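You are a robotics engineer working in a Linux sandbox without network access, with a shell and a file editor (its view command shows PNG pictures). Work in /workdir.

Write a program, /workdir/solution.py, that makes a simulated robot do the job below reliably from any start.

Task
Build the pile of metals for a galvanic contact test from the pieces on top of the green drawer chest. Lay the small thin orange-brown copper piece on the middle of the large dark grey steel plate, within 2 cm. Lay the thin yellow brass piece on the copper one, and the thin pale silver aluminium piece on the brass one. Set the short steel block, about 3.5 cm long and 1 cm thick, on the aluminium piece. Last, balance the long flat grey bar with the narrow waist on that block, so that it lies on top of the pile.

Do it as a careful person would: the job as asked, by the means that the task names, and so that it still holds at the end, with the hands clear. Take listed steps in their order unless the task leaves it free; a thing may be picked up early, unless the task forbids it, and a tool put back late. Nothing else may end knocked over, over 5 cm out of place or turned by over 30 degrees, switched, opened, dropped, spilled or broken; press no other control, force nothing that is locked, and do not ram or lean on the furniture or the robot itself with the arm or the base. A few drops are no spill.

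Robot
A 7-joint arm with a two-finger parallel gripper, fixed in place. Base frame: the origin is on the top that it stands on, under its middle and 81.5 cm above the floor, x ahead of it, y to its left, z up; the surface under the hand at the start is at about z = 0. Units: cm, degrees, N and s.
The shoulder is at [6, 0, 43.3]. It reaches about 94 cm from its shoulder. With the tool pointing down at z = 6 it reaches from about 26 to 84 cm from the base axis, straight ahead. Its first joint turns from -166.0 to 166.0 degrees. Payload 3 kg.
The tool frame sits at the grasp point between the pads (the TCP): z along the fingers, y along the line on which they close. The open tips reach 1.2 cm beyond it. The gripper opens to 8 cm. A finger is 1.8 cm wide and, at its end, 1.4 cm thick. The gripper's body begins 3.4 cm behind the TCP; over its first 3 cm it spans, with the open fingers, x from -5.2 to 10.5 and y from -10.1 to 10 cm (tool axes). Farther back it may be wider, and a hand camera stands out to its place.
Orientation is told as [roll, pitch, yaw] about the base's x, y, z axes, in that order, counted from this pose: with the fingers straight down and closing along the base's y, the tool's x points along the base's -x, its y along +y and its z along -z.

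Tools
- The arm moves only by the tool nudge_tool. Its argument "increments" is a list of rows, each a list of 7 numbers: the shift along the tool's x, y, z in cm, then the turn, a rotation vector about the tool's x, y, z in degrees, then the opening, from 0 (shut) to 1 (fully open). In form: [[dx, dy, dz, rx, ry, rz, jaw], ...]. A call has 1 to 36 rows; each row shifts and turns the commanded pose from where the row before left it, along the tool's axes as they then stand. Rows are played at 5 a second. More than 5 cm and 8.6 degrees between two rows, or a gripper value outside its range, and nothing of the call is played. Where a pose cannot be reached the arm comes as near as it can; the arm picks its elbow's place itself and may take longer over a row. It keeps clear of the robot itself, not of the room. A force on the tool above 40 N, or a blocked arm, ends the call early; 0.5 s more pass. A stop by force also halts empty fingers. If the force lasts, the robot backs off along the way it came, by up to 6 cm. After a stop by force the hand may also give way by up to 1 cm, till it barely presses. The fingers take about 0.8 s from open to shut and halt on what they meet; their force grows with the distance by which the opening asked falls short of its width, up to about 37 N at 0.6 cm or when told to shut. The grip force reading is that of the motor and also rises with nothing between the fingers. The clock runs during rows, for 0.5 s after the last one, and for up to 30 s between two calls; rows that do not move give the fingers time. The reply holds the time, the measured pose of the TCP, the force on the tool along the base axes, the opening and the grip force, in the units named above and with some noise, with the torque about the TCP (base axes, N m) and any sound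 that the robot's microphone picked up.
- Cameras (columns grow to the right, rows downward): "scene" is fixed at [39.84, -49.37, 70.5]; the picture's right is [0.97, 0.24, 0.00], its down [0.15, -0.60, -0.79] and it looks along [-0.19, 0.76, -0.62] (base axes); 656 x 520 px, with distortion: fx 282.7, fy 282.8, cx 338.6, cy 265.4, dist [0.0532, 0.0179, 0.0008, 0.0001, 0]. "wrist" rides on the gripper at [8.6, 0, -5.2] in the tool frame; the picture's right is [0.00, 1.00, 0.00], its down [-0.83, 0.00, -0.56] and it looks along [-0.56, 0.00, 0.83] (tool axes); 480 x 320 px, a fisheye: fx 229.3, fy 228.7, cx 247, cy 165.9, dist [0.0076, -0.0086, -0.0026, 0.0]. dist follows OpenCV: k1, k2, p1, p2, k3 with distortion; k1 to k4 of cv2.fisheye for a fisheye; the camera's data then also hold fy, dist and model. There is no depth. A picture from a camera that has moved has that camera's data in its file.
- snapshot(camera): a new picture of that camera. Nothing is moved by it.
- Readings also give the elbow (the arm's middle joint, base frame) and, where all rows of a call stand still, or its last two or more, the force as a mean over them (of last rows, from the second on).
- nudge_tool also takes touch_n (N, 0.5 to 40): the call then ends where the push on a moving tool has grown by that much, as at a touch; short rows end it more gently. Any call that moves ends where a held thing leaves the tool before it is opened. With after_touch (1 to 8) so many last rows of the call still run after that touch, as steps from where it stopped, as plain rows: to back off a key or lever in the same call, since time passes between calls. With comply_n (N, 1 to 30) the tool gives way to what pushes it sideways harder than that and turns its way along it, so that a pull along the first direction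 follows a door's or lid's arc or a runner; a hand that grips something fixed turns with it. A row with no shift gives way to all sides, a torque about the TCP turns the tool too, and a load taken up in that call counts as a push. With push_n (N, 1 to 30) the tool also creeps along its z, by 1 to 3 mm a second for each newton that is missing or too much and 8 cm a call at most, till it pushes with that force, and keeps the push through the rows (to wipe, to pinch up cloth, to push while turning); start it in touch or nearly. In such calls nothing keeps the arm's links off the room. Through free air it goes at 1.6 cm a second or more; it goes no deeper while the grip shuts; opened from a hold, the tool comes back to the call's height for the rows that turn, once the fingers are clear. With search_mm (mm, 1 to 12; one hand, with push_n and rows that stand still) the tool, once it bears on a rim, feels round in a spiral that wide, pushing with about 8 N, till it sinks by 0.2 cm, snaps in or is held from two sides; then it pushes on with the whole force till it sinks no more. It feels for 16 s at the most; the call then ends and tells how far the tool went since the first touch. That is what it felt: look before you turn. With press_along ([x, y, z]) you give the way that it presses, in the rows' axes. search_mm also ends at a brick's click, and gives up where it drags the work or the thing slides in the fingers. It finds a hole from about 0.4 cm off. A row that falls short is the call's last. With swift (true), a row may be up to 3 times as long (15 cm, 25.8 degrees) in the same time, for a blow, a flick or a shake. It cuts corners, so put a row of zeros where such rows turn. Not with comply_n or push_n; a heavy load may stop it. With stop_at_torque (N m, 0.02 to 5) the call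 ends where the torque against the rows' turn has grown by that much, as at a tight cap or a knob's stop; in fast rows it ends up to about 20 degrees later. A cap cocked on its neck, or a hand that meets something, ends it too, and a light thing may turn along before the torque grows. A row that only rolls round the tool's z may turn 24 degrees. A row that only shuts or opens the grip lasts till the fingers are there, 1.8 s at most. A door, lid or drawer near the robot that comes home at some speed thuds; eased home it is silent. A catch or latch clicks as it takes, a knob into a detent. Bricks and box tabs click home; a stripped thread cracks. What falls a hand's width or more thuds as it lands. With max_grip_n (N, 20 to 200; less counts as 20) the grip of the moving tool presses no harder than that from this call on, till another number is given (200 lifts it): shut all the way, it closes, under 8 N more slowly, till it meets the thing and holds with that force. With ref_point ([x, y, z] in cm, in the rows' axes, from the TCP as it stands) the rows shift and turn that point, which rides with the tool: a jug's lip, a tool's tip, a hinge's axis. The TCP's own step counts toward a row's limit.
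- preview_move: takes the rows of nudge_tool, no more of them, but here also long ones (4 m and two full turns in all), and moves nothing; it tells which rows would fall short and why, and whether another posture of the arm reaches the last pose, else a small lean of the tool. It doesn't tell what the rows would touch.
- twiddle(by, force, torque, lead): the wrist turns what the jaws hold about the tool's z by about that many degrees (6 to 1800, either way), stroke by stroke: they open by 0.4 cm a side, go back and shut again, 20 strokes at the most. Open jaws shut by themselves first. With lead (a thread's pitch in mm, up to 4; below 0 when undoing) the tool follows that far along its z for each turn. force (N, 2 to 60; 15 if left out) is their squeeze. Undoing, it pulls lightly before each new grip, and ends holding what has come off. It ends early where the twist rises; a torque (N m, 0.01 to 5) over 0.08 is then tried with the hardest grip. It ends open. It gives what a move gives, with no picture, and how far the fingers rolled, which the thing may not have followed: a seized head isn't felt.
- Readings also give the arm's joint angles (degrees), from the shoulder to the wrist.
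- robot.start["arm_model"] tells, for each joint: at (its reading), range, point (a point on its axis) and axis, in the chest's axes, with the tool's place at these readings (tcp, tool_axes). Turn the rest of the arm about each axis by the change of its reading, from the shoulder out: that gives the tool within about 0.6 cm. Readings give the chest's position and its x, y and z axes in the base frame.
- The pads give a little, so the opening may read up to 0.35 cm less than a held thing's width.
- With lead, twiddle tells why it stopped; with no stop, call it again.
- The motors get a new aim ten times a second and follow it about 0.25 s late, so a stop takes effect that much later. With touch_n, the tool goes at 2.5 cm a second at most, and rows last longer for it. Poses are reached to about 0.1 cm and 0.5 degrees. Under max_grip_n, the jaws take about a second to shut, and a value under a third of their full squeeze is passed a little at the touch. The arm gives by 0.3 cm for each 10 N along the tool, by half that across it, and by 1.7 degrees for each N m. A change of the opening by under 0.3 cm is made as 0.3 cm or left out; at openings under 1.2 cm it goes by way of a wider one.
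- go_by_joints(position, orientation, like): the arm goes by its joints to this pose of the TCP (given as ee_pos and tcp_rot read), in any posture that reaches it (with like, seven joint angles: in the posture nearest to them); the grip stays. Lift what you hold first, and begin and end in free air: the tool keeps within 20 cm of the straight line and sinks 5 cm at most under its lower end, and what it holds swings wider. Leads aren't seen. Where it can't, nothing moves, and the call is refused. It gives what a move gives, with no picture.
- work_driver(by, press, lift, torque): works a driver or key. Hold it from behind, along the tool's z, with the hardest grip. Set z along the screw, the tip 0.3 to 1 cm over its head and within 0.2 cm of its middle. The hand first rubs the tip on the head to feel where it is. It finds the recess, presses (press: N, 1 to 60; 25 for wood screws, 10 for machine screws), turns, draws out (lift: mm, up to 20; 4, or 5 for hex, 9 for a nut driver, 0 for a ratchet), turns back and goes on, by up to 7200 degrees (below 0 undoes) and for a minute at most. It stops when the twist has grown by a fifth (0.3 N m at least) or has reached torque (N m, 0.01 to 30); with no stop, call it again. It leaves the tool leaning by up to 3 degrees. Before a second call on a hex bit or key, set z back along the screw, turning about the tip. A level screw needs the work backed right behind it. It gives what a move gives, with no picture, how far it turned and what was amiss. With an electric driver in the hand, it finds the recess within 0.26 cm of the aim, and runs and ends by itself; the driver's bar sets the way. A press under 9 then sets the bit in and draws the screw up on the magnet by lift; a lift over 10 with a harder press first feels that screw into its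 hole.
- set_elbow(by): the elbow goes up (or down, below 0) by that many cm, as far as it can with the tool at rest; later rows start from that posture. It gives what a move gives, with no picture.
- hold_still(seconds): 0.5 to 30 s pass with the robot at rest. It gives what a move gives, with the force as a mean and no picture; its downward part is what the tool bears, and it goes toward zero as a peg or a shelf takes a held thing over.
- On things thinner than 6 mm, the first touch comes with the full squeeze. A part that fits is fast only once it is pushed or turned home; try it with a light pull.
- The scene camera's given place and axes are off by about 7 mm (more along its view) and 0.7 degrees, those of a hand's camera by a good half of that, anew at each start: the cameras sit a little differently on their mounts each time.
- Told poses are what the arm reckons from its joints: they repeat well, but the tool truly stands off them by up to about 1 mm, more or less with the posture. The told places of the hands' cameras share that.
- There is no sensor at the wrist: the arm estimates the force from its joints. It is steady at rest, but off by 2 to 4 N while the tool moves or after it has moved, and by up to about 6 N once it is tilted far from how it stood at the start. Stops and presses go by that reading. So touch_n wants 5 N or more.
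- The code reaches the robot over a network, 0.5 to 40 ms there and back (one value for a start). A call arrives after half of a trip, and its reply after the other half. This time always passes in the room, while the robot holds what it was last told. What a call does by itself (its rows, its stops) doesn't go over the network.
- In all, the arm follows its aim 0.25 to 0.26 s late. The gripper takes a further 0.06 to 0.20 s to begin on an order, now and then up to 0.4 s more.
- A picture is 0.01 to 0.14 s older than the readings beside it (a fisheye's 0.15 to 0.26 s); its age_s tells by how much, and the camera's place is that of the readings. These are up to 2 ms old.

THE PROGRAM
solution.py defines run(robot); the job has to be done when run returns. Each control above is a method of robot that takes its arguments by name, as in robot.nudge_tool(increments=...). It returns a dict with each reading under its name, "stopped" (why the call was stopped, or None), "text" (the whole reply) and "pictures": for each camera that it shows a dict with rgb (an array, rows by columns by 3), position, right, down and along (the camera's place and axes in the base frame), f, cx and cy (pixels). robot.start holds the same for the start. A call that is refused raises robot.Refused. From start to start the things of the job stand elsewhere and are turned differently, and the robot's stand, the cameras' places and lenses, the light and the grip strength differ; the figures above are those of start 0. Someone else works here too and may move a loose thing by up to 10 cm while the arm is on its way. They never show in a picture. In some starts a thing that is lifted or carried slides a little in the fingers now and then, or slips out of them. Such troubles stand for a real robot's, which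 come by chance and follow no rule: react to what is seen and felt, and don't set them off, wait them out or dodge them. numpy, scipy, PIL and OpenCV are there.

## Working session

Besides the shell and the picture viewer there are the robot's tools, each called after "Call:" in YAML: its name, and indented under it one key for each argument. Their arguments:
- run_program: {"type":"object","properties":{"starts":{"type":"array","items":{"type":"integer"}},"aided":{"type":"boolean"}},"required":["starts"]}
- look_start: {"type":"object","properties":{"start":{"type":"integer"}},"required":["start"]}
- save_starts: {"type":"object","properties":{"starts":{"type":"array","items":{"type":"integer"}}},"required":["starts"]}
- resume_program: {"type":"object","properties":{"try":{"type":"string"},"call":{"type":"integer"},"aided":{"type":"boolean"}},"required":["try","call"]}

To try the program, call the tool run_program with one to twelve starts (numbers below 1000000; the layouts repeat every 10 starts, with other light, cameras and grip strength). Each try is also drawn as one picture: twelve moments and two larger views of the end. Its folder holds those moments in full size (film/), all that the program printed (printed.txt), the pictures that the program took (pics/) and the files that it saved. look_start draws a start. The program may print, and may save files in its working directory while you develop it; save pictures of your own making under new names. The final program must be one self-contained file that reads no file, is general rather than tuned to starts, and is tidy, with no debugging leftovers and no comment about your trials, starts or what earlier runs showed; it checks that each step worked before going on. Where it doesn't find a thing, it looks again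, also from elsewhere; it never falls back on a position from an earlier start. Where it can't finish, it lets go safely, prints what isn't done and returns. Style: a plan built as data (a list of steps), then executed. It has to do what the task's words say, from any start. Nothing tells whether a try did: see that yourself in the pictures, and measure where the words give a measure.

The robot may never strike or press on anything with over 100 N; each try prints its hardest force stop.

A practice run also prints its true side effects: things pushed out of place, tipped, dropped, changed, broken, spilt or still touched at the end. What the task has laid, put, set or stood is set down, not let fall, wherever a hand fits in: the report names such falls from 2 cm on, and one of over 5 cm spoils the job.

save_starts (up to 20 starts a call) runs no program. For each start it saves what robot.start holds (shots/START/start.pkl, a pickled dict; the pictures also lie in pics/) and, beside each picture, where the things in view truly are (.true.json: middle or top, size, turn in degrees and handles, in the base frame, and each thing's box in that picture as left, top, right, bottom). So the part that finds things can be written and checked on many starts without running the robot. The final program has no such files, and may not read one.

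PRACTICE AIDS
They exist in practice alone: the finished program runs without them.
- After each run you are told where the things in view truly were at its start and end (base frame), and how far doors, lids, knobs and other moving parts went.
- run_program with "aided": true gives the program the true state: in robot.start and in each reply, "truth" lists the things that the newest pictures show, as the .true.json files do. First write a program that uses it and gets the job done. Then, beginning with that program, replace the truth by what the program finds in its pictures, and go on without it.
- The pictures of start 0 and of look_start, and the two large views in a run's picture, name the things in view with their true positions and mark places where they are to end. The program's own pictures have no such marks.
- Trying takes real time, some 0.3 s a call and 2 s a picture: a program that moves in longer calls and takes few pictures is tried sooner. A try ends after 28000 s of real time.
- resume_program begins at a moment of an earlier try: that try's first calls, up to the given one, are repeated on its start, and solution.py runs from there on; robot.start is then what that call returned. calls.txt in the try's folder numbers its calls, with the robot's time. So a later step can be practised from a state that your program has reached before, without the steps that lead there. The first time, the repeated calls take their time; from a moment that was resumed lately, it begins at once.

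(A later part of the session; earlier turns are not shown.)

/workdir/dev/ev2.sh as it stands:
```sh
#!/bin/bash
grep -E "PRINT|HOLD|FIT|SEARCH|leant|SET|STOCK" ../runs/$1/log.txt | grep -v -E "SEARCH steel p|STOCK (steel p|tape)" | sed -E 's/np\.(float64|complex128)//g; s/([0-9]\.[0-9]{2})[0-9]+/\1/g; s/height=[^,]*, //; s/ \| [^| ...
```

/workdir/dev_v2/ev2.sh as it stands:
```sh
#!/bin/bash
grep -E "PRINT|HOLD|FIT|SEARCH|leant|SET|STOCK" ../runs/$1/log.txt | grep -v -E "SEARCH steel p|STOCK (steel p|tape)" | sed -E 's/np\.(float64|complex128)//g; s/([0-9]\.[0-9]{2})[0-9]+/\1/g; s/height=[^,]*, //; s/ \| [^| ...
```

```bash
cd /workdir/dev; cat p4_job.py
```

```text
# ---------------------------------------------------------------- the job

CARRY_HEIGHT = 3.6      # of a carried piece's underside: just over the pile
TRAVEL_HEIGHT = 13.0    # of the empty hand
ROUNDS = 60             # how often the job may be taken up anew
SURVEY = [(0.0, 6, -90), (1.0, 6, -90), (0.9, 0, 0), (0.0, 0, 0),      # (share of the way out,
          (0.0, -8, 90), (1.0, -6, 90), (0.7, 0, 180), (-0.1, 0, 180)]  # place across, yaw)


class Job:
    """Knows where the things lie and what the hand holds, and carries out steps."""

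    def __init__(self, robot):
        self.arm = Arm(robot)
        self.mount = None
        self.things = {}
        self.held, self.hold = None, None
        self.failures = Counter()
        self.surveys = 0
        pictures, elbow = robot.start["pictures"], np.array(robot.start["elbow"])
        joints = [SHOULDER * (1, 1, 0.4), SHOULDER, elbow, self.arm.pose[:3] + (0, 0, WRIST_BACK)]
        links = np.array([(*point, 8.0) for start, end in zip(joints, joints[1:])
                          for point in np.linspace(start, end, 6)])
        self.top = find_top([self.view(pictures["wrist"]), self.view(pictures["scene"], links)],
                            bearing(complex(*self.arm.pose[:2])))

    # ---- getting about

    def room(self, opening, load=NO_LOAD, above=-1.0, without=None):
        """The obstacles that reach above a height."""
        return Room(self.top, [thing for kind, thing in self.things.items()
                               if thing.top > above + 0.1 and kind != without], opening, load)

    def slipped(self):
        return self.held and self.arm.width < 0.55 * self.held.width

    def check_grip(self):
        if self.slipped():
            raise Setback(f"the {self.held.name} slipped out of the fingers")

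    def move(self, goal, pace):
        self.arm.move(goal, pace)
        self.check_grip()

    def travel(self, goal):
        """Bring the empty hand to a goal, high above the things."""
        room, start = self.room(self.arm.width), self.arm.pose
        stops = []
        if distance(at_height(start, goal[2]), goal) > 6:
            stops = [at_height(pose, TRAVEL_HEIGHT) for pose in (start, goal)
                     if pose[2] < TRAVEL_HEIGHT - 1
                     and room.gap(pose, at_height(pose, TRAVEL_HEIGHT)) > min(room.gap(pose), 0) - 0.1]
        for stop in stops + [goal]:
            for pose in room.route(self.arm.pose, stop, headroom=8):
                self.glide(room, pose, 2.0 if pose[2] < TRAVEL_HEIGHT - 1 else 4.0)

    def carry(self, target):
        """Bring the held piece over a target: low, and round the other pieces where it can be."""
        start, goal = self.arm.pose, self.hold.pose(replace(target, z=CARRY_HEIGHT))
        load = self.hold.load(self.held)
        room = self.room(self.arm.width, load)
        loose = [replace(thing, z=CARRY_HEIGHT) for thing in room.things
                 if thing.z == 0 and thing.kind not in (PLATE, TAPE)]
        try:
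            route = Room(self.top, room.things + loose, self.arm.width, load).route(start, goal, 0)
        except Setback:
            route = room.route(start, goal, headroom=0)
        for pose in route:
            self.glide(room, pose, 2.0)

    def glide(self, room, goal, pace):
        """Move straight to a goal; near the wall in stages, keeping the forearm off it."""
        stages = np.linspace(self.arm.pose, goal, int(distance(self.arm.pose, goal) / 6) + 2)[1:]
        while len(stages):
            gaps = room.forearm_gaps(stages, self.arm.swivel + np.array([-20, 20]))
            roomy = np.logical_and.accumulate(gaps.min(1) > 0).sum()
            if not roomy:
                self.swing_clear(room, stages[:3])
            self.move(stages[max(roomy - 1, 0)], pace)
            stages = stages[max(roomy, 1):]

    def swing_clear(self, room, stages):
        """Swing the forearm till it will be clear of the wall at the next few stages."""
        changes = np.array([0, 10, -10, 20, -20, 30, -30, 45, -45, 60, -60])
        angle = 18
        for _ in range(8):
            swivel = self.arm.swivel
            gaps = room.forearm_gaps(np.vstack([self.arm.pose, stages]), swivel + changes)
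            change = changes[np.minimum(gaps[1:], -0.2).sum(0).argmax()]
            if change == 0 or angle > 30:
                break
            self.arm.swing(angle * np.sign(change))
            angle += 12 * (abs(self.arm.swivel - swivel) < 3)
        if gaps[1, 0] < min(gaps[0, 0], -1.0) - 0.1:
            raise Setback("the forearm does not get clear of the wall")

    def over_top(self, share, across, z, yaw):
        """A pose over the top's middle line, a share of the way out to its far end."""
        along = 45 + share * np.clip(self.top.far - 62, 5, 25)
        place = (along + 1j * ((self.top.left + self.top.right) / 2 + across)) * turn(self.top.yaw)
        return hand_pose(place, z, bearing(place) + np.clip(yaw - bearing(place), -100, 188))

    def go_home(self, yaw):
        """Bring the empty hand high over the middle of the top, and straighten the arm there."""
        self.travel(self.over_top(0.5, 0, 24, self.arm.pose[3]))
        if self.arm.opening < FULL_OPENING:
            self.arm.set_opening(FULL_OPENING)
        self.arm.straighten(self.over_top(0.5, 0, 24, yaw))

    # ---- looking

    def view(self, camera, others=NO_LOAD):
        """A picture just taken, with what the hand, the base and other balls hide left out."""
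        balls = np.vstack([finger_balls(self.arm.width), HAND])
        hand = np.c_[placed(balls, self.arm.pose)[0], balls[:, 3]]
        return View(camera, np.vstack([hand, BASE_BALLS, others]), self.mount)

    def survey(self):
        """Look over the whole top, from other places each time, and note where the things lie."""
        z, change = ((24, 0), (21, 15), (26, -15))[self.surveys % 3]
        self.surveys += 1
        poses = [self.over_top(share, across, z, self.top.yaw + yaw + change)
                 for share, across, yaw in SURVEY]
        self.go_home(poses[0][3])
        views = []
        for pose in poses:
            self.travel(pose)
            views.append(self.view(self.arm.picture()))
        if self.mount is None:
            self.calibrate(views)
        self.take_stock(views)

    def calibrate(self, views):
        mount = find_mount(views, self.top)
        if mount is None:
            raise Setback("the small pieces are not to be seen")
        for view in views:
            view.remount(mount)
        top = find_wall(views, find_top(views, self.top.yaw))
        if top is None:
            raise Setback("the wall behind the chest is not to be seen")
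        self.mount, self.top = mount, top

    def take_stock(self, views):
        """Find all things anew, from the top of the pile down; what is covered is still there."""
        tape = find_tape(views, self.top)
        if tape:
            self.things[TAPE] = tape
        before = self.things.get(PLATE)
        self.find(PLATE, views, supports=[])
        plate = self.known(PLATE)
        if before and abs(plate.place - before.place) > 0.5:
            self.things.update({kind: carried_along(thing, before, plate)
                                for kind, thing in self.things.items() if thing.z > 0})
        found = []
        for kind in (step.piece for step in reversed(PLAN)):
            old = self.things.get(kind)
            if not (old and any(thing.z > old.z + 0.1 and thing.beside(old.place) < 0.3
                                for thing in found)):
                self.find(kind, views, [thing for thing in self.things.values()
                                        if thing.kind not in (kind, TAPE) and not thing.slope])
            found += [self.things[kind]] if kind in self.things else []

    def find(self, kind, views, supports):
        """Bring a thing's place up to date from a survey.  Faint matches get a closer look."""
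        old = self.things.get(kind)
        for thing, score in search(kind, views, self.top, supports, [old] if old else []):
            if old and score < LIKELY:
                return
            if score < CERTAIN and not (old and abs(thing.place - old.place) < 0.3):
                near = hand_pose(thing.place, thing.z, bearing(thing.place) + 180)
                thing = self.inspect(thing, near)
            if thing:
                self.things[kind] = thing
                return

    def inspect(self, thing, near):
        """Look closely at a thing, from near a pose and in doubt from elsewhere; None if it is gone.

        It takes a clearly better match to believe that the thing has shifted.
        """
        lookouts = self.room(self.arm.width).lookouts(thing, near)
        best, best_score = None, LIKELY
        for _ in range(3):
            if len(lookouts) == 0 or best_score > CERTAIN:
                break
            self.travel(lookouts[0])
            views = [self.view(self.arm.picture())]
            for reach, twist, handicap in ((0.15, 4, 0.0), (1.5, 8, 0.15)):
                found, score = fit(thing, views, (reach, reach), twist)
                if score - handicap > best_score and colour_of(found, views) == thing.kind.colour:
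                    best, best_score = found, score - handicap
            if thing.z > 0:
                self.check_plate(views)
            lookouts = lookouts[abs(lookouts[:, 3] - lookouts[0, 3]) > 60]
        return best

    def confirm(self, kind, near):
        """Bring the place of a thing up to date by a close look."""
        thing = self.inspect(self.known(kind), near)
        if thing is None:
            del self.things[kind]
            raise Setback(f"the {kind.name} is no longer where it was")
        self.things[kind] = thing
        return thing

    def check_plate(self, views):
        for plate, score in search(PLATE, views, self.top, [], [self.known(PLATE)])[:1]:
            if score > CERTAIN and abs(plate.place - self.things[PLATE].place) > 0.7:
                raise Setback(f"the {PLATE.name} has been moved")

    def check_load(self):
        """See whether the held piece has slid in the fingers, and the plate is where it was."""
        camera, pose = self.arm.picture(), self.arm.pose
        self.check_grip()
        expected = self.hold.piece(self.held, pose)
        along_pads = (0.15, 1.2) if self.hold.angle % 180 else (2.0, 0.15)
        piece, score = fit(expected, [View(camera, BASE_BALLS, self.mount)], along_pads, twist=2)
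        if score > CERTAIN and abs(piece.place - expected.place) > 0.35:
            offset = (piece.place - complex(*pose[:2])) * turn(-pose[3])
            self.hold = replace(self.hold, offset=offset)
        self.check_plate([self.view(camera, thing_balls(piece.box(), 0.3, inflate=True))])

    def known(self, kind):
        if kind not in self.things:
            raise Setback(f"the {kind.name} is not to be seen")
        return self.things[kind]

    def holds_good(self, step):
        """Whether a step's piece lies flat on the middle of its support."""
        piece, support = self.things.get(step.piece), self.things.get(step.onto)
        return bool(piece and support and not piece.slope and abs(piece.z - support.top) < 0.1
                    and abs(piece.place - support.place) < step.within)

    def steps_left(self):
        return list(itertools.dropwhile(self.holds_good, PLAN))

    # ---- choosing

    def choose_hold(self, piece, support):
        """The best way to take a piece that is to go on a support: (hold, way in)."""
        best_cost, best = np.inf, None
        for cost, hold in holds_for(piece.kind):
            if cost >= best_cost:
                break
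            hold, pose = replace(hold, awkward=hold.awkward or bool(piece.slope)), hold.pose(piece)
            floor = pose[2] - tip_drop(hold.tilt)
            room = self.room(hold.opening, above=floor)
            shut = self.room(hold.span, above=floor, without=piece.kind)
            if room.gap(pose) < 0 or shut.gap(pose) < 0:
                continue
            gap, way = room.way_in(pose)
            if gap < 0:
                continue
            cost += 8 * max(0.6 - gap, 0) + 0.005 * abs(pose[3] - bearing(piece.place) - 45)
            cost += 6 * max(self.failures[piece.kind, hold.manner] - 1, 0)
            if support and not hold.awkward:
                cost += self.choose_target(piece.kind, hold, support, least_gap=0.1)[0]
            if cost < best_cost:
                best_cost, best = cost, (hold, way)
        if best is None:
            raise Setback(f"the hand does not fit at the {piece.kind.name}")
        return best

    def clearance(self, target, hold):
        """The room to spare when a held piece is brought down to a target and let go."""
        room = self.room(hold.opening, hold.load(target.kind), above=target.z, without=target.kind)
        return room.gap(hold.pose(replace(target, z=CARRY_HEIGHT)), hold.pose(target))

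    def choose_target(self, kind, hold, support, least_gap):
        """Where a held piece is to lie on its support, best along it: (cost, target or None)."""
        along = self.pile_yaw(support) if support.kind == PLATE else support.yaw
        best = 30.0, None
        for (cost, change), flip in itertools.product(
                ((0, 0), (6, 15), (6, -15), (8, 90), (12, 45), (12, -45)), (0, 180)):
            if cost < best[0]:
                target = Thing(kind, support.place, wrap(along + change + flip), support.top)
                gap, yaw = self.clearance(target, hold), hold.pose(target)[3]
                cost += 4 * max(1 - gap, 0) + 0.005 * abs(yaw - bearing(target.place) - 45)
                if gap > least_gap and cost < best[0]:
                    best = cost, target
        return best

    def target_on(self, support):
        target = self.choose_target(self.held, self.hold, support, least_gap=-0.1)[1]
        if self.hold.awkward or target is None:
            raise Setback(f"the {self.held.name} needs a better grip")
        return target

    def pile_yaw(self, plate):
        """The direction for the pile that leaves the hand and the bar most room."""
        hold = holds_for(BAR)[0][1]
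        return max((plate.yaw + change for change in (0, 90, 20, -20, 70, -70, 45, -45)),
                   key=lambda yaw: min(2.0, max(
                       self.clearance(Thing(BAR, plate.place, yaw + flip, plate.top + 1.5), hold)
                       for flip in (0, 180))))

    def places_near(self, middle, from_edge):
        """Places all over the top, the nearest to a middle first."""
        places = top_grid(self.top, 2.0).ravel()
        places = places[self.top.inside(spots(places, 0.0)) > from_edge]
        return places[np.argsort(abs(places - middle))]

    def free_spot(self):
        """The nearest place on the top where the held piece lies in the open."""
        pose, radius, room = self.arm.pose, self.held.length / 2, self.room(FULL_OPENING)
        places = self.places_near(complex(*pose[:2]), from_edge=radius + 4)
        spare = np.min([thing.beside(places) for thing in self.things.values()], axis=0)
        for place in places[spare > radius + 2.5]:
            around = [hand_pose(place, TIP_LENGTH, bearing(place) + yaw) for yaw in range(-45, 136, 45)]
            if room.gaps(around).min() > 0.5:
                for change in (0, 30, -30, 60, -60, 90, -90):
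                    target = Thing(self.held, place, pose[3] + change - self.hold.angle)
                    if self.clearance(target, self.hold) > 0:
                        return target
        raise Setback(f"there is no free spot for the {self.held.name}")

    def roomier_spot(self, piece, hold):
        """The nearest place to which a piece can be slid, and where the fingers fit round it."""
        room, start = self.room(0.0, hold.load(piece.kind), without=piece.kind), hold.pose(piece)
        least = np.minimum(room.gaps(start) - 0.1, 0)
        plain = [grip for _, grip in holds_for(piece.kind)[:2]]
        for place in self.places_near(piece.place, from_edge=5)[4:400]:
            target = replace(piece, place=place)
            if (max(self.clearance(target, grip) for grip in plain) > 0.3
                    and (room.gaps(np.linspace(start, hold.pose(target), 30)) > least).all()):
                return target
        raise Setback(f"the {piece.kind.name} is hemmed in")

    # ---- handling

    def pick_up(self, kind, support=None):
        pose = self.choose_hold(self.known(kind), support)[1][-1]
        self.go_home(pose[3])
        piece = self.confirm(kind, near=pose)
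        hold, (entry, above, pose) = self.choose_hold(piece, support)
        self.failures[kind, hold.manner] += 1
        self.arm.set_opening(hold.opening)
        self.travel(entry)
        self.move(above, 0.8)
        if not hold.span:
            self.slide(piece, hold)
            raise Setback(f"the {kind.name} had to be slid out into the open")
        deeper = 0.15 if piece.slope else 0.5 if piece.z in (0.0, PLATE.thick) else -0.05
        if self.arm.touch_down(pose[2], pose[2] - deeper):
            self.move(self.arm.pose + 0.08 * UP, 0.1)
        self.arm.set_opening(0.0)
        del self.things[kind]
        narrowest = kind.width if hold.awkward else hold.span
        if not 0.6 * narrowest < self.arm.width < hold.span + 0.35:
            self.arm.set_opening(hold.opening)
            self.move(entry, 0.8)
            raise Setback(f"the fingers did not close on the {kind.name}")
        self.failures[kind, hold.manner] -= 1
        self.held, self.hold = kind, replace(hold, height=self.arm.pose[2] - piece.z + piece.sag)
        self.move(above, 0.3)
        self.move(entry, 0.8)

    def slide(self, piece, hold):
        """Press the shut fingertips on the piece under them, and draw it out into the open."""
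        goal = hold.pose(self.roomier_spot(piece, hold))
        if self.arm.touch_down(goal[2], goal[2] - 0.3) and self.arm.pose[2] < goal[2] + 0.3:
            del self.things[piece.kind]
            self.glide(self.room(0.0), at_height(goal, self.arm.pose[2] - 0.05), 0.5)
        self.move(self.arm.pose + 0.6 * UP, 0.3)

    def set_down(self, target):
        """Lower the held piece by touch on to its target, and let go."""
        pose = self.hold.pose(target)
        self.move(pose + 0.6 * UP, 0.6)
        touched = self.arm.touch_down(pose[2], pose[2] - 0.6 if target.z else tip_drop(pose[4]) - 0.5)
        self.check_grip()
        if target.z and not (touched and -0.25 < self.arm.pose[2] - pose[2] < 0.7):
            self.move(pose + 2 * UP, 0.6)
            raise Setback(f"the {self.held.name} did not come to rest at the right height")
        self.move(self.arm.pose + 0.08 * UP, 0.1)
        self.arm.set_opening(self.hold.opening)
        self.things[self.held], self.held = target, None
        self.move(self.arm.pose + 3 * UP, 0.6)

    def put_aside(self):
        """Free the hand: what it still holds is set down in the open."""
        if self.slipped():
            self.held = None
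        if self.held:
            self.failures[self.held, self.hold.manner] += not self.hold.awkward
            spot = self.free_spot()
            self.carry(spot)
            self.set_down(spot)

    def carry_out(self, step):
        """Lay a step's piece in its place, and check that it lies there."""
        strays = [self.things[later.piece] for later in PLAN[PLAN.index(step) + 1:]
                  if later.piece in self.things and self.things[later.piece].z > 0]
        if strays:
            self.pick_up(max(strays, key=lambda thing: thing.top).kind)
            raise Setback(f"the {self.held.name} lay in the way")
        support = self.known(step.onto)
        self.pick_up(step.piece, support)
        self.carry(self.target_on(support))
        self.check_load()
        target = self.target_on(support)
        if distance(self.arm.pose, self.hold.pose(replace(target, z=CARRY_HEIGHT))) > 0.3:
            self.carry(target)
        self.set_down(target)
        self.check(step)

    def check(self, step):
        """See that a step holds good.  Shifts as small as the camera's errors are left out."""
        laid = self.things[step.piece]
        if abs(self.confirm(step.piece, near=self.arm.pose).place - laid.place) < 0.3:
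            self.things[step.piece] = replace(self.things[step.piece], place=laid.place)
        if not self.holds_good(step):
            raise Setback(f"the {step.piece.name} lies off the middle of the {step.onto.name}")

    def let_go(self):
        """Leave the hand empty and clear, as far as that can be done."""
        with suppress(Setback, self.arm.robot.Refused):
            self.put_aside()
        with suppress(Setback, self.arm.robot.Refused):
            if self.held:
                self.arm.touch_down(self.hold.height, self.hold.height - 0.5)
                self.arm.set_opening(self.hold.opening)
                self.held = None
            self.go_home(self.arm.pose[3])


def run(robot):
    job = Job(robot)
    for _ in range(ROUNDS):
        try:
            job.put_aside()
            job.survey()
            steps = job.steps_left()
            if not steps:
                break
            if steps != PLAN:
                job.check(PLAN[-len(steps) - 1])
            for step in steps:
                job.carry_out(step)
                print(f"The {step.piece.name} lies on the {step.onto.name}.")
        except (Setback, robot.Refused) as setback:
            print(f"Looking again: {setback}.")
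    job.let_go()
    for step in job.steps_left():
        print(f"Not done: the {step.piece.name} is not on the {step.onto.name}.")
```

```bash
cd /workdir/dev; cat hook.py lg.sh; ./ev2.sh 020_start203 | head -70
```

```text
# ======== dev hook (not part of the final program)
import pickle as _pk, time as _tm
_log = open('log.txt', 'w', buffering=1)
def _say(*a): _log.write(' '.join(str(x) for x in a) + '\n')
_N = {'copper coupon': COPPER, 'brass coupon': BRASS, 'aluminium coupon': ALUMINIUM, 'mould base plate': PLATE, 'gauge block': BLOCK, 'tensile bar': BAR, 'tape measure': TAPE}
_truth = {}
_state = {'job': None, 'n': 0, 'last': None}
def _fmt(t): return '%s(%.2f %.2f y%.1f z%.2f%s)' % (t.kind.name[:7], t.place.real, t.place.imag, t.yaw, t.z, ' sag%.2f' % t.sag if t.slope else '') if t else 'None'
def _err(t):
    r = _truth.get(t.kind) if t else None
    if not r: return ''
    d = t.place - r.place
    return 'err(%.2f %.2f y%.1f z%.2f)' % (d.real, d.imag, wrap(t.yaw - r.yaw, 180), t.z - r.z)
def _arm_gap(j, r):
    m = j.arm.robot.start['arm_model']; pts = np.array(m['point']); ax = np.array(m['axis']); ax = ax / np.linalg.norm(ax, axis=1)[:, None]
    R = np.eye(3); t = np.zeros(3); P = []; A = []
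    for i in range(7):
        P.append(R @ pts[i] + t + SHOULDER * (0, 0, 1)); A.append(R @ ax[i])
        Ri = Rotation.from_rotvec(ax[i] * (r['joint angles'][i] - m['at'][i]), degrees=True).as_matrix(); t = t + R @ (pts[i] - Ri @ pts[i]); R = R @ Ri
    return (j.top.before_wall(np.array([P[5] - b * A[4] + a * A[5] for b, a in ARM_BALLS])) - ARM_RADII).min()
class _Proxy:
    def __init__(s, r): s._r = r; s.start = r.start; s.Refused = r.Refused; s._see(r.start)
    def _see(s, r):
        for t in r.get('truth') or []:
            if t['name'] in _N:
                k = _N[t['name']]; new = Thing(k, complex(*t['centre'][:2]), t['yaw'], round(t['centre'][2] - k.thick / 2, 2) if t['foot_top_z'][1] - t['foot_top_z'][0] > k.thick + .05 else t['foot_top_z'][0]); old = _truth.get(k)
                if old and (abs(old.place - new.place) > .05 or abs(wrap(old.yaw - new.yaw, 180)) > 1 or abs(old.z - new.z) > .05) and not (_state['job'] and _state['job'].held == k):
                    _say('   TRUTH moved', _fmt(old), '->', _fmt(new), t['foot_top_z'])
                _truth[k] = new
    def __getattr__(s, name):
        def call(**k):
            r = getattr(s._r, name)(**k); s._see(r); _state['n'] += 1
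            if name == 'snapshot':
                j = _state['job']
                _pk.dump(dict(cam=r['pictures'][k['camera']], truth=r.get('truth'), last=_state['last'], mount=j.mount, top=vars(j.top), held=j.held and j.held.name,
                              hold=j.hold and vars(j.hold), things={k.name: (t.place, t.yaw, t.z, t.slope) for k, t in j.things.items()}), open('snap%03d.pkl' % _state['n'], 'wb'))
                _say(_state['n'], 'snapshot')
            elif 'ee_pos' in r:
                _state['last'] = {a: b for a, b in r.items() if a not in ('pictures', 'truth')}
                if name != 'hold_still':
                    j = _state['job']
                    _say(_state['n'], name[:5], len(k.get('increments', [])), 'touch' * ('touch_n' in k), r['ee_pos'], r['tcp_rot'], 'F', r['contact_force'], 'w', r['width'], r['grip_force'],
                         [round(x) for x in r['joint angles']], 'wall %.1f' % _arm_gap(j, r), [l for l in r['text'].split('\n') if 'leant' in l or 'touch' in l] or '', 't', r['clock'], (r['stopped'] or '')[:75], r.get('sound') or '')
            return r
        return call
def _wrap(cls, name, before=None, after=None):
    f = getattr(cls, name)
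    def g(self, *a, **k):
        if before: before(self, *a, **k)
        r = f(self, *a, **k)
        if after: after(self, r, *a, **k)
        return r
    setattr(cls, name, g)
_wrap(Job, '__init__', before=lambda j, r: _state.update(job=None), after=lambda j, r, *a: (_state.update(job=j), _say('TOP', j.top)))
_wrap(Job, 'calibrate', after=lambda j, r, *a: _say('CALIB', j.mount.round(2), j.top))
_wrap(Job, 'take_stock', after=lambda j, r, *a: [_say('STOCK', _fmt(t), _err(t)) for t in j.things.values()])
_wrap(Job, 'choose_hold', after=lambda j, r, p, s: _say('HOLD', p.kind.name, r[0], np.round(r[1][0] - r[1][2], 1)))
_wrap(Job, 'set_down', before=lambda j, t: _say('SET', _fmt(t), j.hold, j.hold.pose(t).round(2)))
_wrap(Arm, 'move', after=lambda a, r, goal, pace: distance(a.pose, goal) > .15 and _say('   miss', (a.pose - goal).round(2)))
_fit, _search = fit, search
def fit(guess, views, reach=(0.6, 0.6), twist=6.0):
    t, s = _fit(guess, views, reach, twist)
    if max(reach) > 1 or max(reach) < .2: _say('   FIT' if max(reach) > 1 else '   NEAR', _fmt(t), 'score %.2f' % s, colour_of(t, views), 'moved %.2f' % abs(t.place - guess.place), _err(t))
    return t, s
def search(kind, views, top, supports, hints=()):
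    t0 = _tm.process_time(); m = _search(kind, views, top, supports, hints)
    _say('   SEARCH', ' | '.join('%s %.2f' % (_fmt(t), s) for t, s in m[:3]), "%.1fs" % (_tm.process_time() - t0))
    return m
_print = print
def print(*a): _say('PRINT', *a); _print(*a)
_run = run
ROUNDS = 16
def run(robot):
    t = _tm.process_time(); _run(_Proxy(robot)); _say('cpu', _tm.process_time() - t)
#!/bin/bash
# lg.sh RUN FROMCALL TOCALL : raw log lines
sed -E 's/np\.(float64|complex128)//g; s/([0-9]\.[0-9]{2})[0-9]+/\1/g; s/; the commanded.*//' /workdir/runs/$1/log.txt | awk -v a=$2 -v b=$3 '{ if ($1 ~ /^[0-9]+$/) n=$1 } n>=a && n<=b' | grep -v -E "snapshot|miss" | cut -c1-${4:-140}
   FIT steel p(29.57 9.77 y162.9 z0.00) score 0.57 grey moved 0.17 
   SEARCH flat ba(61.03 18.57 y36.7 z0.00) 0.62 | flat ba(60.31 18.04 y36.7 z0.00) 0.36
   SEARCH steel b(49.95 24.74 y45.2 z0.00) 0.70 | steel b(3.90 11.50 y171.8 z0.00) 0.31
   SEARCH alumini(27.67 -1.61 y2.9 z0.00) 0.77 | alumini(83.68 30.64 y1.1 z0.00) 0.25
   SEARCH brass p(30.11 -9.23 y104.8 z0.00) 0.78
   SEARCH copper (45.72 -10.36 y89.8 z0.00) 0.79 | copper (45.74 -11.83 y89.8 z0.00) 0.34
STOCK flat ba(61.03 18.57 y36.7 z0.00) 
STOCK steel b(49.95 24.74 y45.2 z0.00) 
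STOCK alumini(27.67 -1.61 y2.9 z0.00) 
STOCK brass p(30.11 -9.23 y104.8 z0.00) 
STOCK copper (45.72 -10.36 y89.8 z0.00) 
HOLD copper piece angle=0, tilt=0, offset=(0j), opening=(4.5), awkward=False) [0. 0. 3. 0. 0.]
   FIT copper (45.66 -10.33 y89.8 z0.00) score 0.91 orange moved 0.07 
HOLD copper piece angle=0, tilt=0, offset=(0j), opening=(4.5), awkward=False) [0. 0. 3. 0. 0.]
   FIT copper (29.54 9.84 y-17.0 z3.65) score 0.53 orange moved 0.09 
SET copper (29.57 9.77 y-17.1 z0.80)
   FIT copper (29.54 9.91 y-17.1 z0.80) score 0.85 orange moved 0.15 
PRINT The copper piece lies on the steel plate.
HOLD brass piece angle=0, tilt=0, offset=(0j), opening=(4.5), awkward=False) [0. 0. 3. 0. 0.]
   FIT brass p(30.08 -9.21 y105.2 z0.00) score 0.91 yellow moved 0.04 
HOLD brass piece angle=0, tilt=0, offset=(0j), opening=(4.5), awkward=False) [0. 0. 3. 0. 0.]
   FIT brass p(29.55 9.83 y-16.9 z3.59) score 0.62 yellow moved 0.09 
SET brass p(29.57 9.77 y-17.1 z1.10)
   FIT brass p(29.57 9.82 y-17.1 z1.10) score 0.80 yellow moved 0.05 
PRINT The brass piece lies on the copper piece.
HOLD aluminium piece angle=0, tilt=8, offset=(0.32+0j), opening=(4.5), awkward=False) [0. 0. 3. 0. 0.]
   FIT alumini(27.59 -1.55 y2.9 z0.00) score 0.91 grey moved 0.10 
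HOLD aluminium piece angle=0, tilt=8, offset=(0.32+0j), opening=(4.5), awkward=False) [0. 0. 3. 0. 0.]
PRINT Looking again: the fingers did not close on the aluminium piece.
   SEARCH flat ba(61.02 18.59 y36.7 z0.00) 0.61 0.1s
   SEARCH steel b(49.91 24.75 y44.8 z0.00) 0.73 0.0s
   SEARCH alumini(18.34 1.67 y4.6 z0.00) 0.55 | alumini(83.77 30.72 y0.7 z0.00) 0.25
   SEARCH brass p(29.56 9.84 y-16.6 z1.10) 0.68 0.2s
STOCK flat ba(61.02 18.59 y36.7 z0.00) 
STOCK steel b(49.91 24.75 y44.8 z0.00) 
STOCK copper (29.57 9.77 y-17.1 z0.80) 
STOCK brass p(29.56 9.84 y-16.6 z1.10) 
STOCK alumini(18.34 1.67 y4.6 z0.00) 
   FIT brass p(29.41 9.88 y-17.1 z1.10) score 0.65 yellow moved 0.16 
HOLD aluminium piece angle=0, tilt=40, offset=(-1.62+0j), opening=(4.5), awkward=True) [0. 0. 3. 0. 0.]
PRINT Looking again: the aluminium piece is no longer where it was.
   SEARCH flat ba(61.04 18.56 y36.7 z0.00) 0.65 0.1s
   SEARCH steel b(49.94 24.74 y44.8 z0.00) 0.69 0.0s
   SEARCH alumini(18.37 1.68 y4.6 z0.00) 0.60 | alumini(56.99 15.45 y34.9 z0.40) 0.26
   SEARCH brass p(29.59 9.83 y-17.1 z1.10) 0.71 0.2s
STOCK flat ba(61.04 18.56 y36.7 z0.00) 
STOCK steel b(49.94 24.74 y44.8 z0.00) 
STOCK copper (29.57 9.77 y-17.1 z0.80) 
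STOCK brass p(29.59 9.83 y-17.1 z1.10) 
STOCK alumini(18.37 1.68 y4.6 z0.00) 
   FIT brass p(29.46 9.89 y-17.1 z1.10) score 0.77 yellow moved 0.14 
HOLD aluminium piece angle=0, tilt=40, offset=(-1.62+0j), opening=(4.5), awkward=True) [0. 0. 3. 0. 0.]
PRINT Looking again: the aluminium piece is no longer where it was.
   SEARCH flat ba(61.05 18.55 y36.7 z0.00) 0.62 0.1s
   SEARCH steel b(49.96 24.73 y44.8 z0.00) 0.71 0.0s
   SEARCH alumini(18.41 1.68 y5.0 z0.00) 0.63 | alumini(85.04 29.50 y90.2 z0.00) 0.27
   SEARCH brass p(29.61 9.83 y-17.1 z1.10) 0.69 0.2s
STOCK flat ba(61.05 18.55 y36.7 z0.00) 
STOCK steel b(49.96 24.73 y44.8 z0.00) 
STOCK copper (29.57 9.77 y-17.1 z0.80) 
STOCK brass p(29.61 9.83 y-17.1 z1.10) 
STOCK alumini(18.41 1.68 y5.0 z0.00) 
   FIT brass p(29.46 9.89 y-17.1 z1.10) score 0.66 yellow moved 0.16 
HOLD aluminium piece angle=0, tilt=40, offset=(-1.62+0j), opening=(4.5), awkward=True) [0. 0. 3. 0. 0.]
   FIT alumini(18.31 1.73 y5.0 z0.00) score 0.18 grey moved 0.11 
PRINT Looking again: the aluminium piece is no longer where it was.
   SEARCH flat ba(61.03 18.57 y36.7 z0.00) 0.62 0.1s
   SEARCH steel b(49.91 24.75 y45.2 z0.00) 0.73 0.0s
   SEARCH alumini(18.36 1.69 y5.0 z0.00) 0.53 | alumini(17.63 1.63 y5.0 z0.00) 0.25
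   SEARCH brass p(29.58 9.85 y-16.6 z1.10) 0.67 0.2s
```

```bash
cd /workdir/dev; grep -n "no longer" ../runs/020_start203/log.txt | head -3; grep -n -A14 "HOLD aluminium piece.*tilt=40" ../runs/020_start203/log.txt | head -40 | sed -E 's/np\.(float64|complex128)//g; s/([0-9]\.[0-9]{2})[0-9]+/\1/g' | cut -c1-170; cat off.py s4.py
```

```text
188:PRINT Looking again: the aluminium piece is no longer where it was.
236:PRINT Looking again: the aluminium piece is no longer where it was.
286:PRINT Looking again: the aluminium piece is no longer where it was.
184:HOLD aluminium piece Hold(angle=0, tilt=40, offset=(-1.62+0j), height=(1.53), span=(2.5), opening=(4.5), awkward=True) [0. 0. 3. 0. 0.]
185-144 nudge 2  [39.54, 7.28, 12.96] [0.5, 0.0, -165.2] F [3.1, 1.6, -0.7] w 8.0 0.0 [-16, 17, 16, 160, -50, 7, -145] wall 24.7  t 190.4  
186-145 nudge 5  [56.13, 8.23, 24.0] [-0.1, 0.0, -165.2] F [2.5, -0.5, 0.2] w 8.0 0.0 [-34, 16, 42, 135, -19, 34, -172] wall 18.4  t 192.7  
187-146 go_by 0  [56.12, 8.27, 23.97] [-0.1, 0.0, 4.6] F [3.2, 1.5, 0.5] w 8.0 0.1 [9, 12, 0, 136, 0, 33, 5] wall 15.9  t 197.5  
188-PRINT Looking again: the aluminium piece is no longer where it was.
189-147 nudge 1  [56.18, 8.36, 23.95] [-0.1, 0.0, 4.6] F [3.0, 1.3, 0.1] w 8.0 0.0 [9, 12, 0, 136, 0, 33, 5] wall 15.8  t 198.3  
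190-148 go_by 0  [56.13, 8.3, 24.03] [0.2, 0.0, -79.8] F [2.9, -0.4, -2.4] w 8.0 0.0 [15, 12, -5, 136, 2, 32, 88] wall 15.6  t 200.9  
191-149 nudge 4  [45.14, 14.46, 25.98] [-0.4, 0.0, -79.8] F [2.9, 1.2, 1.8] w 8.0 0.0 [21, -4, -1, 153, 0, 32, 100] wall 11.7  t 203.0  
192-151 snapshot
193-152 nudge 2  [50.67, 14.39, 26.01] [0.1, -0.1, -81.7] F [2.7, 1.6, 1.5] w 8.0 0.0 [20, 4, -2, 143, 0, 33, 100] wall 11.3  t 205.1  
194-153 nudge 2  [56.25, 14.38, 25.97] [-0.3, 0.2, -83.0] F [2.4, -1.2, -0.6] w 8.0 0.1 [18, 11, -2, 133, 1, 37, 98] wall 10.9  t 206.0  
195-154 nudge 2  [61.81, 14.26, 26.08] [0.5, 0.0, -85.4] F [2.7, 1.8, 0.3] w 8.0 0.0 [15, 18, 0, 122, 0, 40, 100] wall 10.7  t 207.2  
196-155 nudge 2  [67.31, 14.32, 25.95] [-0.3, -0.2, -86.7] F [2.1, -0.2, 0.2] w 8.0 0.1 [14, 26, -1, 109, 0, 45, 100] wall 10.3  t 208.2  
197-157 snapshot
198-158 nudge 4  [66.5, 12.3, 25.97] [0.1, 0.0, -63.0] F [3.5, 0.8, -0.8] w 8.0 0.2 [9, 24, 2, 112, -1, 44, 75] wall 12.4  t 210.7  
--
232:HOLD aluminium piece Hold(angle=0, tilt=40, offset=(-1.62+0j), height=(1.53), span=(2.5), opening=(4.5), awkward=True) [0. 0. 3. 0. 0.]
233-182 nudge 2  [38.26, 7.42, 12.94] [0.0, 0.2, 164.8] F [2.4, -0.2, -1.5] w 8.0 0.0 [5, 14, 1, 164, -26, 1, -133] wall 21.1  t 239.4  
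234-183 nudge 6  [56.2, 8.36, 24.05] [0.2, 0.0, 164.8] F [1.2, -0.3, 0.9] w 8.0 0.1 [-12, 12, 21, 136, -9, 33, -149] wall 16.8  t 241.3  
235-184 go_by 0  [56.2, 8.32, 23.99] [0.1, 0.1, 4.4] F [1.7, 0.3, -0.5] w 8.0 0.1 [7, 12, 2, 136, -1, 33, 5] wall 15.9  t 245.7  
236-PRINT Looking again: the aluminium piece is no longer where it was.
237-185 nudge 1  [56.2, 8.31, 23.99] [0.1, 0.1, 4.5] F [1.8, 0.3, -0.4] w 8.0 0.1 [7, 12, 2, 136, -1, 33, 5] wall 15.9  t 246.4  
238-186 go_by 0  [56.16, 8.31, 23.97] [-0.1, 0.1, -79.7] F [2.2, 0.5, -0.6] w 8.0 0.1 [14, 12, -4, 136, 2, 33, 88] wall 15.7  t 249.1  
239-187 nudge 4  [45.06, 14.39, 24.01] [0.3, 0.0, -79.8] F [2.8, -0.3, 0.3] w 8.0 0.0 [20, -1, 0, 154, 0, 27, 100] wall 11.9  t 250.4  
240-189 snapshot
241-190 nudge 2  [50.68, 14.42, 23.97] [-0.1, 0.0, -81.8] F [2.8, 0.2, -0.3] w 8.0 0.0 [19, 6, -1, 143, 0, 30, 99] wall 11.3  t 252.3  
242-191 nudge 2  [56.1, 14.37, 24.04] [0.0, 0.0, -83.0] F [2.4, 0.0, 0.8] w 8.0 0.0 [18, 13, -2, 133, 1, 34, 99] wall 10.9  t 254.0  
243-192 nudge 2  [61.8, 14.25, 24.03] [-0.2, -0.1, -85.3] F [2.9, -0.1, -0.7] w 8.0 0.0 [17, 20, -2, 122, 1, 38, 99] wall 10.6  t 254.9  
244-193 nudge 2  [67.24, 14.38, 24.03] [0.0, 0.2, -86.7] F [3.2, 0.9, -1.2] w 8.0 0.0 [14, 28, -1, 110, 1, 43, 99] wall 10.4  t 255.8  
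245-195 snapshot
246-196 nudge 3  [66.72, 12.88, 24.09] [0.1, 0.1, -65.1] F [1.6, -0.1, -0.5] w 8.0 0.0 [10, 27, 3, 112, -2, 42, 78] wall 11.9  t 258.0  
--
278:HOLD aluminium piece Hold(angle=0, tilt=40, offset=(-1.62+0j), height=(1.53), span=(2.5), opening=(4.5), awkward=True) [0. 0. 3. 0. 0.]
279-219 nudge 2  [38.59, 9.88, 13.02] [0.0, -0.1, 179.9] F [2.5, 0.1, 0.5] w 8.0 0.0 [0, 15, 8, 162, -34, 4, -138] wall 20.7  t 287.3  
280-220 nudge 6  [56.16, 8.36, 23.97] [0.1, -0.1, 179.8] F [1.5, -1.5, 1.1] w 8.0 0.1 [-20, 13, 29, 136, -12, 33, -162] wall 17.3  t 289.8  
281-221 go_by 0  [56.08, 8.34, 23.94] [0.0, -0.1, 5.0] F [2.9, -0.9, 0.6] w 8.0 0.1 [6, 12, 3, 136, -1, 32, 5] wall 16.0  t 294.4  
282-222 nudge 20  [30.4, 2.01, 7.56] [-0.1, -0.2, 140.1] F [2.7, 0.4, 0.4] w 8.0 0.1 [24, 32, -26, 171, -34, -24, -106] wall 18.7  t 298.9  
283-224 snapshot
284-   NEAR alumini(18.31 1.73 y5.0 z0.00) score 0.18 grey moved 0.11 
285-   FIT alumini(18.31 1.73 y5.0 z0.00) score 0.18 grey moved 0.11 
import pickle,glob,time,sys,os
exec(open('/workdir/dev/p1_model.py').read()+open('/workdir/dev/p2_vision.py').read()+open('/workdir/dev/p3_motion.py').read()+open('/workdir/dev/p4_job.py').read())
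import geo
def pose_of(r):
    R=Rotation.from_euler('xyz',r['tcp_rot'],degrees=True); yaw,tilt,_=R.as_euler('ZYX',degrees=True); return np.array([*r['ee_pos'],yaw,tilt])
def blocked(r):
    b=np.vstack([finger_balls(r['width']),HAND]); p=pose_of(r)
    return np.vstack([np.c_[placed(b,p)[0],b[:,3]],thing_balls(STAND,1.7),thing_balls(ROBOT_FOOT,4)])
def start_views(d):
    p=pose_of(d); m,_=arm_shape(p[None],0); e=np.array(d['elbow'])
    arm=np.vstack([np.c_[np.linspace(m[0,0],e,6),np.full(6,8)],np.c_[np.linspace(e,SHOULDER,5),np.full(5,8)],np.c_[np.linspace(SHOULDER,SHOULDER-(0,0,24),5),np.full(5,8)]])
    return [View(d['pictures']['scene'],np.vstack([blocked(d),arm])),View(d['pictures']['wrist'],blocked(d))],np.degrees(np.arctan2(p[1],p[0]))
NAMES={'copper coupon':COPPER,'brass coupon':BRASS,'aluminium coupon':ALUMINIUM,'mould base plate':PLATE,'gauge block':BLOCK,'tensile bar':BAR,'tape measure':TAPE}
def true_things(lst): return {NAMES[t['name']]:Thing(NAMES[t['name']],complex(*t['centre'][:2]),t['yaw'],t['foot_top_z'][0]) for t in lst if t['name'] in NAMES}
def err(a,b): return '(%.2f %.2f %.1f)'%((a.place-b.place).real,(a.place-b.place).imag,wrap(a.yaw-b.yaw,180))
def load_snap(path):
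    d=pickle.load(open(path,'rb')); d['T']=true_things(d['truth'] or []); d['view']=View(d['cam'],blocked(d['last']),d.get('mount')); return d
def draw(view,things,scale=2,mask=True):
    im=cv2.resize(view.camera['rgb'],None,fx=scale,fy=scale,interpolation=cv2.INTER_CUBIC).copy()
    if mask:
        cs,_=cv2.findContours(cv2.resize(view.free,None,fx=scale,fy=scale,interpolation=0),cv2.RETR_LIST,cv2.CHAIN_APPROX_SIMPLE); cv2.drawContours(im,cs,-1,(255,0,255),1)
    for t,c in things:
        for p in view.project(spots(t.place+outline(t.kind,.3)[0]*turn(t.yaw),t.top)): cv2.circle(im,tuple(((p+.5)*scale-.5).round().astype(int).tolist()),1,c,-1)
    return im
def montage(ims,cols,path='/workdir/view/a.png'):
    ims=list(ims); ims+=[ims[0]*0]*(-len(ims)%cols)
    cv2.imwrite(path,np.vstack([np.hstack(ims[i:i+cols]) for i in range(0,len(ims),cols)])[...,::-1])
from s1 import *
import re
run=sys.argv[1]; pat=sys.argv[2]
ims=[]; n=None
for l in open(f'/workdir/runs/{run}/log.txt'):
    m=re.match(r'(\d+) snapshot',l)
    if m: n=int(m[1])
    m=re.match(r'\s+FIT '+pat+r'.*?\(([-\d.]+) ([-\d.]+) y([-\d.]+) z([-\d.]+).*score ([\d.]+)',l)
    if m and 0<float(m[4])<3:
        d=load_snap(f'/workdir/runs/{run}/snap{n:03d}.pkl'); kind=[k for k in KINDS.values() if k.name.startswith(pat)][0]
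        t=Thing(kind,complex(float(m[1]),float(m[2])),float(m[3]),float(m[4]))
        im=crop(d,spots(np.array(t.place),t.top),[(t,(0,255,0))],w=75,h=60,z=2.6); cv2.putText(im,'%d %s'%(n,m[5]),(5,20),0,.7,(255,255,0),2); ims.append(im)
        print(n,pose_of(d['last']).round(1),d['view'].position.round(1))
montage(ims,4)
```

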